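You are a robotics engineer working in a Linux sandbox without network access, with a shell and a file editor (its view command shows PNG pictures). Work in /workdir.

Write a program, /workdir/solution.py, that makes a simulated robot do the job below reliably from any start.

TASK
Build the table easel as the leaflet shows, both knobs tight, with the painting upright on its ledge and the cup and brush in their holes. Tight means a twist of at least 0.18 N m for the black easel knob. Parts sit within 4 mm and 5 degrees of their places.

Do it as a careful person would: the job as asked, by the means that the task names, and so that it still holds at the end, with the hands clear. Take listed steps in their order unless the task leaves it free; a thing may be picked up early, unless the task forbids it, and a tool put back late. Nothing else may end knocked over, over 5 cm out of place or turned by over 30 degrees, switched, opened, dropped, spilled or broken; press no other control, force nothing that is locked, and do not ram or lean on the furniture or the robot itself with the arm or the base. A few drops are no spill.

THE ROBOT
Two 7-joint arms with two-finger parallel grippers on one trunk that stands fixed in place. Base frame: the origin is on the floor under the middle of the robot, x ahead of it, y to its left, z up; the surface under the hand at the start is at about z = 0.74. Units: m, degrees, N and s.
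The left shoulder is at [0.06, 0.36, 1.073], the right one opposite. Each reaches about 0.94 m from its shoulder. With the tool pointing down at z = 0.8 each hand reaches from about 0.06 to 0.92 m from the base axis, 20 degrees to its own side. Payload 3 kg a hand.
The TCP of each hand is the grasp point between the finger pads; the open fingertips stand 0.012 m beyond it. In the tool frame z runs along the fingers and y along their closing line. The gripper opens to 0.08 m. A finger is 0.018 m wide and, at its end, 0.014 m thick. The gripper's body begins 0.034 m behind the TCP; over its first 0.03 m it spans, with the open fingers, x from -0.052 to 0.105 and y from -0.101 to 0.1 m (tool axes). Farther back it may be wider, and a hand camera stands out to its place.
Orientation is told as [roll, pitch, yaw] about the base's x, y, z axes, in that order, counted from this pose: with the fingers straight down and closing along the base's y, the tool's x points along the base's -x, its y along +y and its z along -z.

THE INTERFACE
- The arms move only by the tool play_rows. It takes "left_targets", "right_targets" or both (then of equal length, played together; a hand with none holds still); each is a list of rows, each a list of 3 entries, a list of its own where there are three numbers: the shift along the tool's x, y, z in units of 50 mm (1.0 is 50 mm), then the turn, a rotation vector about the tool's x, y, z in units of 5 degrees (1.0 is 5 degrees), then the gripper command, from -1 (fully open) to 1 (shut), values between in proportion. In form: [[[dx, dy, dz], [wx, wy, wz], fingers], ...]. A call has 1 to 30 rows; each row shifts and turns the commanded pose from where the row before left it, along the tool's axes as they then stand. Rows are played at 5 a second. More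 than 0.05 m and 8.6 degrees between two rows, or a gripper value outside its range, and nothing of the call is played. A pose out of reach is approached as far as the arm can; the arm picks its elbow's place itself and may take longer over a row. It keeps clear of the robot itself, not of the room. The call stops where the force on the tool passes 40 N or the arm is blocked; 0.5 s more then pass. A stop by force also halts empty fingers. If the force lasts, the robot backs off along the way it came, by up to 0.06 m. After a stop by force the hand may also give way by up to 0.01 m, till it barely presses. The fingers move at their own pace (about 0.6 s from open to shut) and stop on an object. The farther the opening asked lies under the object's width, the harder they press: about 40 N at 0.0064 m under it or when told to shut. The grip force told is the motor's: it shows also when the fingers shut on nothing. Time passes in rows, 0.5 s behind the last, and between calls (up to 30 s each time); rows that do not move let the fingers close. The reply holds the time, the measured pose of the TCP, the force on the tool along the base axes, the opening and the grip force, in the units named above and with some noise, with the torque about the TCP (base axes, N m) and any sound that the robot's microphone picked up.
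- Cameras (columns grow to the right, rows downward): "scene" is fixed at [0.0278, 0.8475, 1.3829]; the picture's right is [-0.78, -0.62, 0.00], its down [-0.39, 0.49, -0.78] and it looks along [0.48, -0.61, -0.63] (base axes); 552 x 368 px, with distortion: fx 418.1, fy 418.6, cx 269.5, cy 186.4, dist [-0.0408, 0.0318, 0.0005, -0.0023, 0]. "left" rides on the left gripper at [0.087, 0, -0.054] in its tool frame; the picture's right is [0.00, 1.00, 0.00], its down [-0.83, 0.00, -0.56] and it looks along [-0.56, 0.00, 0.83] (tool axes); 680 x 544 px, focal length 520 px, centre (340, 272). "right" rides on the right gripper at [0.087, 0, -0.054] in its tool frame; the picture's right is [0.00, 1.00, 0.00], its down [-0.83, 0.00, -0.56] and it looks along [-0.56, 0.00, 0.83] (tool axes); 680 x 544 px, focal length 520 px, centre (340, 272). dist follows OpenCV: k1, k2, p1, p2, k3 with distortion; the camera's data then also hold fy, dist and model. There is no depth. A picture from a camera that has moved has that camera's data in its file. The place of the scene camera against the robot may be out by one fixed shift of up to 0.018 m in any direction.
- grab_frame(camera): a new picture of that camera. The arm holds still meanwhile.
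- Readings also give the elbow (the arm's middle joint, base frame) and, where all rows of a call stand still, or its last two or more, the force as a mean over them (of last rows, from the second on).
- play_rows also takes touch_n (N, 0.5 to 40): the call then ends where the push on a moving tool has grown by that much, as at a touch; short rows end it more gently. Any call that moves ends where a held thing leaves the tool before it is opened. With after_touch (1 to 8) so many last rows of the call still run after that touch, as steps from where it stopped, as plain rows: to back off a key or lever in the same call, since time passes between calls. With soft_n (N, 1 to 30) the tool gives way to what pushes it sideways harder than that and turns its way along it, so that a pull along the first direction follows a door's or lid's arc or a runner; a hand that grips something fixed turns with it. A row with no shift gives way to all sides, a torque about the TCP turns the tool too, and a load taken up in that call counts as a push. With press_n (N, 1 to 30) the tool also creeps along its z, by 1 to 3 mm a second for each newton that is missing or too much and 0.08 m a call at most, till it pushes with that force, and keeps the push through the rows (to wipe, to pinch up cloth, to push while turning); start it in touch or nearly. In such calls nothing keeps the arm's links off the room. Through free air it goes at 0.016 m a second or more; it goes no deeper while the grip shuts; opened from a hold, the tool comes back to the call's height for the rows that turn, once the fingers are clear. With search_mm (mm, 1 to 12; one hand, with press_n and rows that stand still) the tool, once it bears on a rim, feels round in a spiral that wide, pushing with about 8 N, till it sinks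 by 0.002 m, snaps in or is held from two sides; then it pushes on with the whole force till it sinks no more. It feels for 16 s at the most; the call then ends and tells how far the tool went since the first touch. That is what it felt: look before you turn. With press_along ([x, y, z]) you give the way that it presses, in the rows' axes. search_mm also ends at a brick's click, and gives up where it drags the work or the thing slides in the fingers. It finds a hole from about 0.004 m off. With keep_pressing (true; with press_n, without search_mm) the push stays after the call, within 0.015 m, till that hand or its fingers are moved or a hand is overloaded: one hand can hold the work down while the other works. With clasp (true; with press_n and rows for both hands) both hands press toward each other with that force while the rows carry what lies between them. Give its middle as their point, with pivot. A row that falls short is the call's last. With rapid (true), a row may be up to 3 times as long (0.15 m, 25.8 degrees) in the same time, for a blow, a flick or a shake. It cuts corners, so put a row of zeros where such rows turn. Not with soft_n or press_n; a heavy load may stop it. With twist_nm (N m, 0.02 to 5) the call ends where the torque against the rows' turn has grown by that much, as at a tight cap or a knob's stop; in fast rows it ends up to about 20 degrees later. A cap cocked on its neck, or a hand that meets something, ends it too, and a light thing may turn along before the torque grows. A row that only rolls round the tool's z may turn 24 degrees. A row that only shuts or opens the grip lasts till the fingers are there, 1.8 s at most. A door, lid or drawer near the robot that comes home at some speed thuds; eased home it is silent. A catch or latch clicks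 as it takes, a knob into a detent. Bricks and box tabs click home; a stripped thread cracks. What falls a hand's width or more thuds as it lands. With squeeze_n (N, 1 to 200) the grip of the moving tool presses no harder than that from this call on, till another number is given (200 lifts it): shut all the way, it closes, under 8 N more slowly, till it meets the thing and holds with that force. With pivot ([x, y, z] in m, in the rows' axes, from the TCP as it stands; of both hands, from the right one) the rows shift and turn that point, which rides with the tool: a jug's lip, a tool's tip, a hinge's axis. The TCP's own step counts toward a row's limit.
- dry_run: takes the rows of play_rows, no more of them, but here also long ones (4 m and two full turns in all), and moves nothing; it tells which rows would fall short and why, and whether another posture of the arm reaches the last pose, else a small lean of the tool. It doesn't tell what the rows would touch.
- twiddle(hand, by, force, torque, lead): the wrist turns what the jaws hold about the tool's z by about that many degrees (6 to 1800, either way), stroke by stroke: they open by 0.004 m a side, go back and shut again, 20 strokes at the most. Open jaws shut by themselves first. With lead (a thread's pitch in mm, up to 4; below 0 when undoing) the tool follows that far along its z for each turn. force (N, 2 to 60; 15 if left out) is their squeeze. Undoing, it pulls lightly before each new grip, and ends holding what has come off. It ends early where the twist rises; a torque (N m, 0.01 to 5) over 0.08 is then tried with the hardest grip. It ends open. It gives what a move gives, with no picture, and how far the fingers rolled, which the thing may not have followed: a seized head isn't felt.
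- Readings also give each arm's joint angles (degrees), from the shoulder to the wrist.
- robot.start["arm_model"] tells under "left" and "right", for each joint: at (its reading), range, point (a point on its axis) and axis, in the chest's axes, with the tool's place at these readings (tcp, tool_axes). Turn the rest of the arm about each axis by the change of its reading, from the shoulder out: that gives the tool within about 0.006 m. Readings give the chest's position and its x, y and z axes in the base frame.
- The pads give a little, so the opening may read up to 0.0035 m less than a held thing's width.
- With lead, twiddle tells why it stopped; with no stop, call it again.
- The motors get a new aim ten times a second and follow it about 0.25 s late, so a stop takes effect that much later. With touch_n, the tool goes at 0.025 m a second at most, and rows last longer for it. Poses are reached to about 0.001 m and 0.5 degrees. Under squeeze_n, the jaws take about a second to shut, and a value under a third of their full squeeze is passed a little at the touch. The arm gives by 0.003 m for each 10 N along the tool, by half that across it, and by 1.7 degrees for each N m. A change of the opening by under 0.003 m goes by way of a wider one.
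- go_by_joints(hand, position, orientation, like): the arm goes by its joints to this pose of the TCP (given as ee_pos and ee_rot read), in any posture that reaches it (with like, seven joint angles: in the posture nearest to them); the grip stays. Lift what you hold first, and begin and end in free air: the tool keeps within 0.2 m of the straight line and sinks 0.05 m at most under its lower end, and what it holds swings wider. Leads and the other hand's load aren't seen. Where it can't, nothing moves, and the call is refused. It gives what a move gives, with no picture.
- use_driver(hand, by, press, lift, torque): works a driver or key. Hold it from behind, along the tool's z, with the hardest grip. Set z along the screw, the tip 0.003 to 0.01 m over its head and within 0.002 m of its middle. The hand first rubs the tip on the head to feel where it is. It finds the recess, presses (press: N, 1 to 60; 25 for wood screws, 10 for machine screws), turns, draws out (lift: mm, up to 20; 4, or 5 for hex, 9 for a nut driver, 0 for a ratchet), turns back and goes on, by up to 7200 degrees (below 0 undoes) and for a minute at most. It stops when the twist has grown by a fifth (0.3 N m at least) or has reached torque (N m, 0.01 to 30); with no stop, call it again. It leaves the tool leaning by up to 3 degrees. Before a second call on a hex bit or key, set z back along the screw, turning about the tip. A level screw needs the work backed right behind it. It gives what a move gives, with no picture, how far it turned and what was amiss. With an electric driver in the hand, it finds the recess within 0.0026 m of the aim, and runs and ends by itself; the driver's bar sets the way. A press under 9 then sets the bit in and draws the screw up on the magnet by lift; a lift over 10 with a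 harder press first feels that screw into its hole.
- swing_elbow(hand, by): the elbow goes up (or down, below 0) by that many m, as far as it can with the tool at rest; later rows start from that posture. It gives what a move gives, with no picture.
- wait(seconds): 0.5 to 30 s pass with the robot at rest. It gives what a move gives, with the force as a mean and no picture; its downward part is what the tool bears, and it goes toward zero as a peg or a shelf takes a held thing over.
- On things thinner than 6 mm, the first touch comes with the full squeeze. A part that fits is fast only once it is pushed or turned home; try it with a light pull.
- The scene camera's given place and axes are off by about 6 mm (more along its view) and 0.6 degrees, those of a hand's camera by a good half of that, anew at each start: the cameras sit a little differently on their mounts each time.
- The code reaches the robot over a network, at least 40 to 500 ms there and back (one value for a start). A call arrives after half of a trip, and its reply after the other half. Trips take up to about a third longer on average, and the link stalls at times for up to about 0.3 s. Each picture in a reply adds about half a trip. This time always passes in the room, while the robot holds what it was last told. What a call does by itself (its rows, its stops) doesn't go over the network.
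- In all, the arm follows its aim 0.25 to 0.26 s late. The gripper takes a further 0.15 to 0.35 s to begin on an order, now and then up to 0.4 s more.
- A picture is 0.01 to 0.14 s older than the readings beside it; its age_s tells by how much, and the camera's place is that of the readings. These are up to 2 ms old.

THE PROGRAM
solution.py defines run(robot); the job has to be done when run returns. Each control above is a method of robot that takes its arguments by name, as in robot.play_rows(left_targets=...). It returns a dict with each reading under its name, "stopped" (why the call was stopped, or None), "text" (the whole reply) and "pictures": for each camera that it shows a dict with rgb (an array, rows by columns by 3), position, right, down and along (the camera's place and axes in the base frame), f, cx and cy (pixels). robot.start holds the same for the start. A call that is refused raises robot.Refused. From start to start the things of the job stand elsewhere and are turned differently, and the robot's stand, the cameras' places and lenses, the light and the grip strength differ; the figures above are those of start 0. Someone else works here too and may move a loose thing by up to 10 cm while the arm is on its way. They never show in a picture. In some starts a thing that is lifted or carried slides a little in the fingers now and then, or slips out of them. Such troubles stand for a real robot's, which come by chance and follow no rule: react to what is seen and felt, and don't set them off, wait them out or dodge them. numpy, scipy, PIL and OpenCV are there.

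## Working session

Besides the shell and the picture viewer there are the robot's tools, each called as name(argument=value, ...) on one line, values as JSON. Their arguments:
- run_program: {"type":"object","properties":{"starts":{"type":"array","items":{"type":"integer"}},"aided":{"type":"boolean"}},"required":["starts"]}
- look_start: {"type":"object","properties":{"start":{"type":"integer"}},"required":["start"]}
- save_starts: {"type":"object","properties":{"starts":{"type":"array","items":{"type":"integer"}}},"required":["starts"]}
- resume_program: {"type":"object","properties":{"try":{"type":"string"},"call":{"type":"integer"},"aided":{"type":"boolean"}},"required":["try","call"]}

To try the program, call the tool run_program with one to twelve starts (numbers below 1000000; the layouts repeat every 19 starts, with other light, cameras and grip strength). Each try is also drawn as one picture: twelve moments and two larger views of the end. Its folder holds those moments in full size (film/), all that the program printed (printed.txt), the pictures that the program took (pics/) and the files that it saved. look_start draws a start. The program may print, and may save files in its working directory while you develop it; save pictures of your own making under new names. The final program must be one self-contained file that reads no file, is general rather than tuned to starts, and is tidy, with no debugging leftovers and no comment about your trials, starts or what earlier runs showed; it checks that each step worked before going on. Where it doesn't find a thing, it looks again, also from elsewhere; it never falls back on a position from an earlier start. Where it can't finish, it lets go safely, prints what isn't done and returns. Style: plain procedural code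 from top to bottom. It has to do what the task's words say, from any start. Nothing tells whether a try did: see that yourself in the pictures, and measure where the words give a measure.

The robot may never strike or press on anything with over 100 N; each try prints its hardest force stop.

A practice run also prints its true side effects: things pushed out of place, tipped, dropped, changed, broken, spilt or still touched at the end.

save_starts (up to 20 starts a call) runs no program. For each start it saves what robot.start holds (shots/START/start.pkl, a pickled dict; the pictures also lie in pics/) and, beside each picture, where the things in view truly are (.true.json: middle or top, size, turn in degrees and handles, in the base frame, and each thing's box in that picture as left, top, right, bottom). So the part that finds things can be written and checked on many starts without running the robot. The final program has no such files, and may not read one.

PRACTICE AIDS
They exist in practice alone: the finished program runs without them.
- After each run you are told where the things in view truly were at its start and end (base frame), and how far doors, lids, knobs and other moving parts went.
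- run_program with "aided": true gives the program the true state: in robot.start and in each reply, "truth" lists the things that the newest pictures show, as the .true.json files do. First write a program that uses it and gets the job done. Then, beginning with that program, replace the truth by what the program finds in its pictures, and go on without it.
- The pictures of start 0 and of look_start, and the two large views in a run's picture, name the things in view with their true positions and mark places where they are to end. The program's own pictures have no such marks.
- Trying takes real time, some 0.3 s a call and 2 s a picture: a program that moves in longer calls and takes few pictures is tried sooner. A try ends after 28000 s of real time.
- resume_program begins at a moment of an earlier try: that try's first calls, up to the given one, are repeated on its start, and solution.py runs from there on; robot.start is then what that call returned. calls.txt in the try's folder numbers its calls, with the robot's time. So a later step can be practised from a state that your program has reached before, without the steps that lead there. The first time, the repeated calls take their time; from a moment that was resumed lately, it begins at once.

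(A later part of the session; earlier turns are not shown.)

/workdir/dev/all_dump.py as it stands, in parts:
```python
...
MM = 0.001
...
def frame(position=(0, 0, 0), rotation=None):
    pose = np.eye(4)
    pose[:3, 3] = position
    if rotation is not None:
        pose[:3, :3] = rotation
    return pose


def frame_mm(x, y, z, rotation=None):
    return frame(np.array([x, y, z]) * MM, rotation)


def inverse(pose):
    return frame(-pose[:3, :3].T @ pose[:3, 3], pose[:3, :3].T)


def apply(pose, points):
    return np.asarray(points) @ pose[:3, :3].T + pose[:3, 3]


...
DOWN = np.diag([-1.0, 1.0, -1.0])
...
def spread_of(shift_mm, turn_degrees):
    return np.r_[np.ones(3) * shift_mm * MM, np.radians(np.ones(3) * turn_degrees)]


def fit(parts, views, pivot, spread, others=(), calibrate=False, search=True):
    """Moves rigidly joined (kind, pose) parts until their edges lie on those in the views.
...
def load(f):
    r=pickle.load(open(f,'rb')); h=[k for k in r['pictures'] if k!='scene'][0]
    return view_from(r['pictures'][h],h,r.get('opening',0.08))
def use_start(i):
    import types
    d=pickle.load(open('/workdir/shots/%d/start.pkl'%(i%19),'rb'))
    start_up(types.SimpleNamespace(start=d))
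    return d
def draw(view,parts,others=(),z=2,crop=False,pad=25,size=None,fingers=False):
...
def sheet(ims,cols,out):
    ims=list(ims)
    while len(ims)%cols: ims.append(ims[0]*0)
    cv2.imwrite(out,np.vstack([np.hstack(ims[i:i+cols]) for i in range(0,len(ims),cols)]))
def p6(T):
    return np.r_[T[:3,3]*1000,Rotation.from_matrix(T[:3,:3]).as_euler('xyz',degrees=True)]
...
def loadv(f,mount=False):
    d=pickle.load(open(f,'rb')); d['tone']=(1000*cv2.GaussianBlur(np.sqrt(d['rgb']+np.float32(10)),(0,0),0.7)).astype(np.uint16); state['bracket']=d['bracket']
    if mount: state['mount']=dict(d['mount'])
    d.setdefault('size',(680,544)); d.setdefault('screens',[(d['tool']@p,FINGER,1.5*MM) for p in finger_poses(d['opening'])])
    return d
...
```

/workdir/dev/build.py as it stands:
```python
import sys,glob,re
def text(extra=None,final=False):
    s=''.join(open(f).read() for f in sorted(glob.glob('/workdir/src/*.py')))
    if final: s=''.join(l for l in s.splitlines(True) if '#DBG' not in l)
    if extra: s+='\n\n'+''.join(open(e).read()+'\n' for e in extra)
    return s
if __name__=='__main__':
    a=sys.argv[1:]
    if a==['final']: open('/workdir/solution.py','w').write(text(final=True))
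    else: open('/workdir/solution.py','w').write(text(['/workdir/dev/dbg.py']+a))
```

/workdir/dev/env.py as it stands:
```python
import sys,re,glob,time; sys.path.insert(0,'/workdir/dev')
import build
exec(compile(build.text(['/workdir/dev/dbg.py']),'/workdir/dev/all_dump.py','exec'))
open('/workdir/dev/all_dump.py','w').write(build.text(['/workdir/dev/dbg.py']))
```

View /workdir/dev/a.png

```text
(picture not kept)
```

```bash
cd /workdir/dev; export OMP_NUM_THREADS=1 OPENBLAS_NUM_THREADS=1; python3 - <<'E'
from env import *
use_start(5)
R='/workdir/runs/041_start5/'
ims=[]
for ids,guide in (((140,141),'upright left'),((155,156,157,158,159,160),'upright right')):
    vs=[loadv(R+'v%03d.pkl'%k,True) for k in ids]
    F=pickle.load(open(R+'f%03d.pkl'%ids[-1],'rb')); P=F['poses']; B=inverse(P['base'])
    top=frame(apply(P[guide],np.array([-2,0,217])*MM))
    for grp in [vs[i:i+2] for i in range(0,len(vs),2)]+[vs]:
        move,q,d=fit([('stud',P[guide])],grp,top,spread_of(2,0.01),[('rail',P['rail placed'])])
        print(ids[0],[v['id'] for v in grp],'stud top',apply(B@move,top[:3,3])/MM,round(q,2),d[:3]/MM)
    for v in vs:
        h=v['hand']; g=frame_mm(0,0,15,DOWN)
        kp=v['tool']@inverse(g)
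        move,q,d=fit([('knob',kp)],[v],v['tool'],spread_of([2,1.5,1.5],[0.5,2,0.01]),[])
        K=inverse(v['tool'])@move@kp
        m2,q2,_=fit([('stud',P[guide])],[v],frame(top[:3,3]),spread_of([2,2,0.01],0.01),[('rail',P['rail placed'])])
        print('  ',v['id'],'knob in tool',p6(K),round(q,2),'stud(z fixed)',apply(B@m2,top[:3,3])/MM,round(q2,2))
        im=draw(v,[('knob',move@kp),('stud',m2@P[guide])],[('rail',P['rail placed'])],z=2)
        ims.append(im[:480,440:920])
    print(p6(P['base']))
sheet(ims,4,'a.png')
import re
L=open(R+'log.txt').read().split('\n')
for i,l in enumerate(L):
    if "'touch_n': 2}" in l and int(l.split()[0])>1000:
        m=re.findall(r'-?\d+\.?\d*',L[i+1]); T=frame(np.array(m[:3],float)*MM,Rotation.from_euler('xyz',np.array(m[3:6],float),degrees=True).as_matrix()@DOWN)
        print(l.split()[0],'tcp',apply(B,T[:3,3])/MM,'knob bottom',apply(B@T,K[:3,3])/MM,m[3:6])
E
```

```text
140 [140, 141] stud top [-87.61  22.24 223.5 ] 0.83 [0.07 0.06 0.12]
140 [140, 141] stud top [-87.61  22.24 223.5 ] 0.83 [0.07 0.06 0.12]
   140 knob in tool [ -1.37  -0.43  14.71 179.72   1.41 179.99] 0.75 stud(z fixed) [-87.72  22.19 223.24] 0.81
   141 knob in tool [  -0.44   -0.54   14.22 -179.88    1.13 -180.  ] 0.82 stud(z fixed) [-87.81  22.43 223.24] 0.81
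[533.33 143.39 740.     0.03  -0.1   24.56]
155 [155, 156] stud top [ 87.82  19.62 222.6 ] 0.58 [0.1  0.08 0.13]
155 [157, 158] stud top [ 87.44  22.39 223.07] 0.75 [0.07 0.07 0.12]
155 [159, 160] stud top [ 88.02  22.4  222.78] 0.75 [0.08 0.07 0.13]
155 [155, 156, 157, 158, 159, 160] stud top [ 87.4   22.36 222.28] 0.56 [0.05 0.04 0.08]
   155 knob in tool [  -2.99   -0.92   15.32 -179.8    -2.66  180.  ] 0.71 stud(z fixed) [ 88.35  19.69 223.83] 0.71
   156 knob in tool [  -2.89   -0.92   15.27 -179.86   -2.62  180.  ] 0.76 stud(z fixed) [ 87.68  21.02 223.83] 0.79
   157 knob in tool [  -2.91   -0.95   15.23 -179.81   -1.92  180.  ] 0.72 stud(z fixed) [ 88.24  22.38 223.83] 1.0
   158 knob in tool [  -3.03   -0.94   15.29 -179.84   -1.68  180.  ] 0.74 stud(z fixed) [ 86.81  21.86 223.83] 0.68
   159 knob in tool [  -3.33   -0.9    15.39 -179.94   -0.86 -180.  ] 0.75 stud(z fixed) [ 89.23  22.39 223.83] 0.89
   160 knob in tool [  -3.18   -0.9    15.32 -179.9    -0.72  180.  ] 0.74 stud(z fixed) [ 87.29  21.89 223.83] 0.64
[533.28 145.29 740.     0.01  -0.1   24.84]
1007 tcp [-89.75  21.85 237.75] knob bottom [-90.75  24.58 222.35] ['-0.4', '1.7', '154.9']
1058 tcp [-165.64 -138.72   25.01] knob bottom [-164.9  -139.77    9.4 ] ['-0.1', '15.0', '104.9']
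1126 tcp [ 87.94  21.25 237.54] knob bottom [ 87.59  17.45 222.35] ['-0.3', '-1.9', '-55.0']
1134 tcp [ 87.91  23.58 237.44] knob bottom [ 87.59  19.81 222.24] ['-0.2', '-1.8', '-55.0']
1138 tcp [ 87.89  19.95 238.54] knob bottom [ 87.56  16.18 223.34] ['-0.2', '-1.8', '-55.1']
1143 tcp [ 89.71  21.75 238.34] knob bottom [ 89.39  17.98 223.13] ['-0.2', '-1.8', '-55.0']
1151 tcp [ 86.63  22.96 237.54] knob bottom [ 86.31  19.19 222.34] ['-0.2', '-1.8', '-55.0']
1166 tcp [ 87.35  24.27 237.34] knob bottom [ 85.84  20.85 222.13] ['0.1', '-1.7', '-75.0']
1170 tcp [ 88.14  25.01 237.54] knob bottom [ 86.65  21.58 222.33] ['0.2', '-1.7', '-75.0']
1177 tcp [ 88.37  23.14 237.44] knob bottom [ 86.89  19.71 222.23] ['0.2', '-1.7', '-75.0']
1182 tcp [ 89.18  23.21 237.54] knob bottom [ 87.69  19.78 222.32] ['0.2', '-1.7', '-75.0']
1190 tcp [ 85.82  23.11 238.55] knob bottom [ 84.34  19.68 223.33] ['0.2', '-1.7', '-75.0']
1203 tcp [ 89.32  24.24 237.54] knob bottom [ 87.75  21.05 222.28] ['-0.2', '-0.9', '-75.3']
1211 tcp [ 90.3   26.11 238.44] knob bottom [ 88.75  22.91 223.18] ['-0.1', '-0.9', '-75.3']
1218 tcp [ 89.77  22.83 237.64] knob bottom [ 88.22  19.62 222.38] ['-0.1', '-0.9', '-75.3']
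1226 tcp [ 91.15  24.61 238.54] knob bottom [ 89.6   21.41 223.28] ['-0.1', '-0.9', '-75.3']
1231 tcp [ 87.56  24.73 237.54] knob bottom [ 86.02  21.53 222.28] ['-0.1', '-0.9', '-75.3']
1240 tcp [235.35 294.29  21.13] knob bottom [231.84 294.85   5.87] ['0.1', '-0.9', '-149.9']
```

View /workdir/dev/a.png

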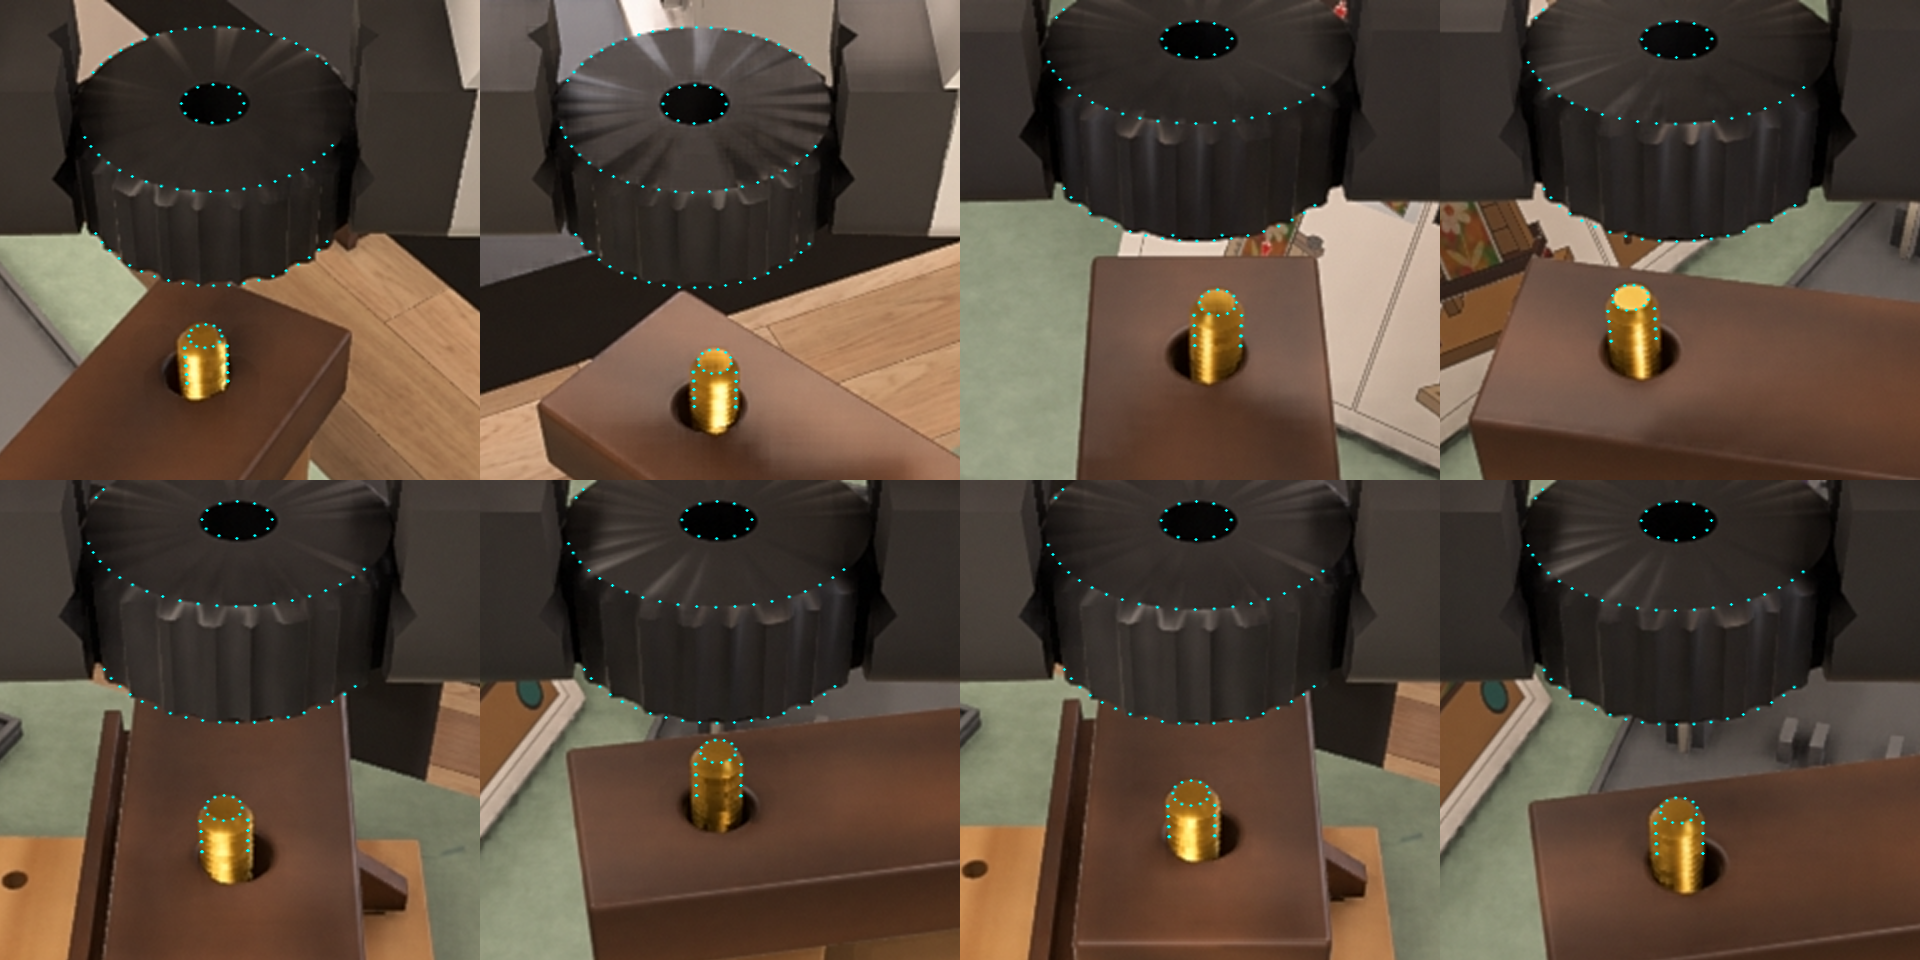

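```bash
cd /workdir; grep -n -A12 "== call 779" runs/041_start16/dev.txt | cut -c1-150; awk '/^79[5-9] |^80[0-2] /{print; getline; print}' runs/041_start16/log.txt | cut -c1-150; grep -n -i -E "sound|thud|heard" runs/041_start*/texts.txt | cut -c1-160 | head -20; cat dev/t_way.py; tail -12 runs/041_start10/dev.txt | cut -c1-150; tail -32 runs/041_start10/log.txt | cut -c1-150
```

```text
278:== call 779 done slat low t=1181 cpu=92 real=1410 rss=267
279-    view 94 52 doubt 0.95
280-    view 95 51 doubt 0.21
281-    look_at slat 2 0.90 [-0.04  0.04 -0.25 -0.49 -0.11 -0.07]
282-  plan 4.4 slat 2 right [-71.   0.  36. 180. -20.   0.] relay drop 0
283-    last look 1.00 [-0.59  0.02  0.13]
284-    pick slat 2 width 5.1 [ 0.12 -0.72  0.03 -0.18 -0.09 -0.07] dz 0.0 0.0
285-    put_down slat 2 [-0.12  0.12 -0.79 -0.25 -0.1  -0.13]
286-== call 802 relay slat middle t=1225 cpu=99 real=1455 rss=267
287-    view 97 49 doubt 0.93
288-    view 98 48 doubt 0.18
289-    look_at slat 2 0.39 [ 0.28 -2.92  0.61  5.85 -1.15 -6.4 ]
290-slat middle: the slat is not where it was
795 play_rows {'right_targets': 6} -> None
    right [519.    4.7 823.2] [-0.5, 19.9, 94.8] F[0.1, -0.4, -0.9] T[0.03, 0.01, 0.01] w5.1 g44 q[-5.4, 51.9, 55.8, 105.0, -60.8, 72.9, -16.3]
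796 dry right every row is in reach
797 play_rows {'right_targets': 13} -> None
798 play_rows {'right_targets': 1} -> None
    right [309.6  44.3 796.5] [0.3, 19.7, -174.9] F[-0.3, -0.1, -0.5] T[0.0, -0.01, 0.0] w5.1 g44 q[-8.8, 46.2, 64.7, 138.5, -94.9, 52.2, -57.6]
799 play_rows {'right_targets': 4, 'touch_n': 3} -> None
    right [308.2  44.6 782.2] [0.3, 19.7, -174.8] F[0.0, 0.6, -0.7] T[0.02, 0.02, 0.02] w5.1 g44 q[-6.8, 47.7, 62.4, 137.7, -97.0, 52.2, -56.2]
800 play_rows {'right_targets': 21, 'touch_n': 2} -> stopped in row 12 (right hand): the force on the tool changed by as much as was asked; the comman
    right [308.9  43.7 776.7] [0.3, 19.9, -174.9] F[1.0, -0.2, 0.8] T[0.03, -0.13, 0.02] w5.1 g44 q[-6.3, 48.1, 61.4, 137.5, -98.0, 52.1, -55.5]
801 play_rows {'right_targets': 1} -> None
    right [308.9  43.7 776.7] [0.3, 19.9, -174.9] F[0.0, 0.0, 0.5] T[-0.01, -0.03, 0.01] w30.1 g0 q[-6.2, 48.1, 61.4, 137.5, -98.0, 52.1, -55.5]
802 play_rows {'right_targets': 6} -> None
    right [310.   44.5 827.3] [0.3, 19.9, -174.9] F[0.6, -0.2, -0.2] T[0.0, -0.01, -0.02] w30.1 g0 q[-12.3, 41.6, 69.4, 140.1, -89.3, 51.2, -60.6]
from env import *
def parts_room(hand,poses):
    poses=np.array(poses); load=state['held'].get(hand); bodies=bodies_of(parts_now(load[:1] if load else ())); mate=arm_bodies(other(hand))
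    points,spare,ang=postures(hand,poses); spine=spine_points(points,poses)
    ap=(np.linalg.norm(spine[:,5:,None]-spine_now(other(hand)),axis=-1)-ARM_SPACING)
    ld=distances(bodies+mate,carried(poses,apply(load[1],SHAPES[kind_of(load[0])]['skin'])),0.012).min(1) if load else np.ones(len(poses))*0.012
    print('pos | spin lean | finger palm mate link load spare apart')
    for p,r in zip(poses,np.column_stack([finger_room(poses,opening(hand),bodies)*1000,palm_room(poses,bodies)*1000,(distances(mate,carried(poses,PALM_SKIN[::3]),0.032,False).min(1)-0.02)*1000,
      (distances(bodies,spine[:,5:17],0.012+LINK_RADIUS).min(1)-LINK_RADIUS)*1000,ld*1000,spare,ap.min((1,2))*1000])): print((p[:3,3]*1000).round(),np.r_[spin_and_lean(p)].round(),r.round(1))
def explain(hand,end,rise=0.12):
    start=state['aim'][hand]; top=max(start[2,3],end[2,3])+rise
    c=[start,shifted(start,Z*(top-start[2,3])),shifted(end,Z*(top-end[2,3])),end]
    parts_room(hand,[start]+[p for a,b in zip(c,c[1:]) for p in line(hand,a,b,0.06,30)])
if __name__=='__main__':
    ex=restore(None,'../runs/'+sys.argv[1]); explain(ex['hand'],ex['end'])
    anchor 69 0.80 0.95 [-0.41  0.08 -0.24] [ 0.08  1.04 -0.53  0.28 -0.56 -0.18]
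    load brace 2 0.83 [ 0.61 -0.83  0.39  0.67 -0.76 -1.86] [0.16 0.36 0.17 0.48 0.26 0.52]
    hop [0. 0.] [84.54 35.23 41.4   0.79  0.14  0.27] F [0.42 3.08 0.2 ] T [ 0.04 -0.01  0.02] w9.1 STOP
    hop [0. 0.] [85.21 34.47 39.18  0.08 -0.01  0.35] F [-0.76  0.56  0.6 ] T [ 0.02 -0.   -0.01] w9.1 STOP
    hop [0.7 0. ] [85.79 34.16 42.41  0.18 -0.02  0.35] F [ 0.99  2.63 -0.4 ] T [ 0.05 -0.04  0.07] w9.1 STOP
    hop [-0.7  0. ] [84.93 34.29 41.38  0.08 -0.01  0.25] F [-0.31 -0.18 -0.7 ] T [0.02 0.03 0.02] w9.1 STOP
    hop [0.  0.7] [84.87 34.9  39.28  0.08 -0.01  0.25] F [0.01 1.5  0.1 ] T [-0.01 -0.04  0.01] w9.1 STOP
    hop [ 0.  -0.7] [85.62 34.14 40.98  0.08 -0.01  0.25] F [-0.11 -0.09 -0.4 ] T [ 0.02  0.01 -0.01] w9.1 STOP
brace right: the brace does not go in
== call 539 trouble t=818 cpu=62 real=1019 rss=267
    put_down brace 2 [-3.01  0.54 -8.42 -0.21 -0.29  0.46]
Not done: brace right, peg left, peg right, ledge placed, slat low, slat middle, slat high, rail placed, knob left, knob right, painting placed, brush
    left [466.4 -49.3 798.6] [2.0, -24.3, -177.7] F[3.9, 0.7, -0.2] T[0.01, -0.03, 0.02] w9.1 g42 q[-8.9, 57.3, 54.9, 105.5, -31.9, 59.0, -117.9]
537 play_rows {'left_targets': 11, 'touch_n': 1.5} -> stopped in row 5 (left hand): the force on the tool changed by as much as was asked; the command
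    left [466.7 -50.3 797.5] [2.0, -24.4, -177.8] F[-0.1, 0.1, -0.4] T[0.01, -0.02, -0.01] w9.1 g42 q[-8.6, 57.5, 54.8, 105.1, -31.8, 59.2, -118.0]
538 play_rows {'left_targets': 2} -> None
    left [466.7 -49.1 800.6] [2.0, -24.4, -177.7] F[0.9, 0.6, -0.2] T[-0.01, -0.02, -0.02] w9.1 g42 q[-9.0, 57.2, 55.1, 105.4, -31.6, 59.3, -118.1]
539 play_rows {'left_targets': 4} -> None
    left [466.2 -49.2 811.9] [1.9, -24.4, -177.7] F[-0.1, -0.7, 0.6] T[0.0, 0.04, -0.04] w9.1 g42 q[-9.6, 56.1, 56.0, 105.8, -30.9, 60.1, -118.1]
540 dry left every row is in reach
541 play_rows {'left_targets': 24} -> None
    left [661.  -87.3 792.6] [1.4, -25.0, -2.8] F[-5.1, 0.9, 1.8] T[-0.24, -0.19, -0.45] w9.1 g42 q[40.5, 51.0, -4.2, 89.4, -32.5, 23.1, 64.1]
542 play_rows {'left_targets': 1} -> None
    left [662.1 -87.7 792.2] [1.5, -24.9, -2.3] F[-6.1, 2.1, 3.3] T[-0.39, -0.24, -0.56] w9.1 g42 q[40.6, 51.2, -4.2, 88.9, -32.2, 23.7, 64.4]
543 play_rows {'left_targets': 1} -> None
    left [662.5 -88.  790.5] [1.2, -25.0, -2.2] F[-6.5, 2.4, 4.9] T[-0.47, -0.2, -0.54] w9.1 g42 q[40.6, 51.5, -4.2, 88.8, -32.2, 23.3, 64.5]
544 play_rows {'left_targets': 1} -> None
    left [662.  -87.6 790.3] [2.1, -24.6, -2.3] F[-4.8, 0.7, 3.7] T[-0.37, -0.18, -0.47] w9.1 g42 q[40.7, 51.5, -4.2, 88.4, -32.0, 24.6, 64.3]
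545 play_rows {'left_targets': 4, 'touch_n': 3} -> stopped in row 4 (left hand): the force on the tool changed by as much as was asked; the commanded 
    left [661.7 -87.4 779.3] [2.4, -24.8, -2.7] F[-4.0, -0.2, -0.5] T[-0.04, -0.13, -0.33] w9.1 g41 q[41.1, 52.9, -4.8, 87.8, -32.4, 23.8, 64.7]
546 play_rows {'left_targets': 1} -> None
    left [661.8 -87.5 780. ] [2.7, -24.3, -2.5] F[-3.7, -0.7, 0.2] T[-0.04, -0.16, -0.39] w33.9 g0 q[40.9, 52.9, -4.4, 87.5, -31.9, 24.8, 64.3]
547 play_rows {'left_targets': 6} -> None
    left [662.9 -85.3 829.5] [2.8, -23.9, -1.9] F[-0.7, 0.0, 0.3] T[0.04, 0.0, 0.0] w33.9 g0 q[40.1, 46.9, -3.0, 89.9, -30.4, 28.7, 62.0]
548 play_rows {'left_targets': 1} -> None
    left [662.8 -85.3 829.4] [2.8, -23.9, -1.9] F[-0.8, -0.6, -0.6] T[-0.02, -0.01, -0.03] w44.1 g0 q[40.1, 46.9, -3.0, 89.9, -30.4, 28.7, 62.0]
549 dry left every row is in reach
550 play_rows {'left_targets': 26} -> None
    left [ 338.1  681.6 1199.5] [0.0, 0.0, 0.0] F[-0.4, -0.5, 0.4] T[0.01, -0.05, -0.03] w44.1 g0 q[9.1, -37.3, -43.8, 123.5, -24.9, 85.8, -26.3]
551 play_rows {'right_targets': 1} -> None
    right [ 341.3 -679.8 1200.7] [-0.1, 0.0, 0.0] F[0.5, -0.2, 0.2] T[0.0, 0.02, 0.05] w44.3 g0 q[-40.2, -24.5, -6.9, 124.6, -3.0, 79.8, -46.0]
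552 dry right every row is in reach
553 play_rows {'right_targets': 1} -> None
    right [ 341.3 -679.7 1200.6] [-0.1, 0.1, 0.0] F[0.2, -0.9, 0.3] T[0.0, 0.0, 0.01] w44.3 g0 q[-40.2, -24.5, -6.9, 124.6, -3.0, 79.8, -46.0]
```

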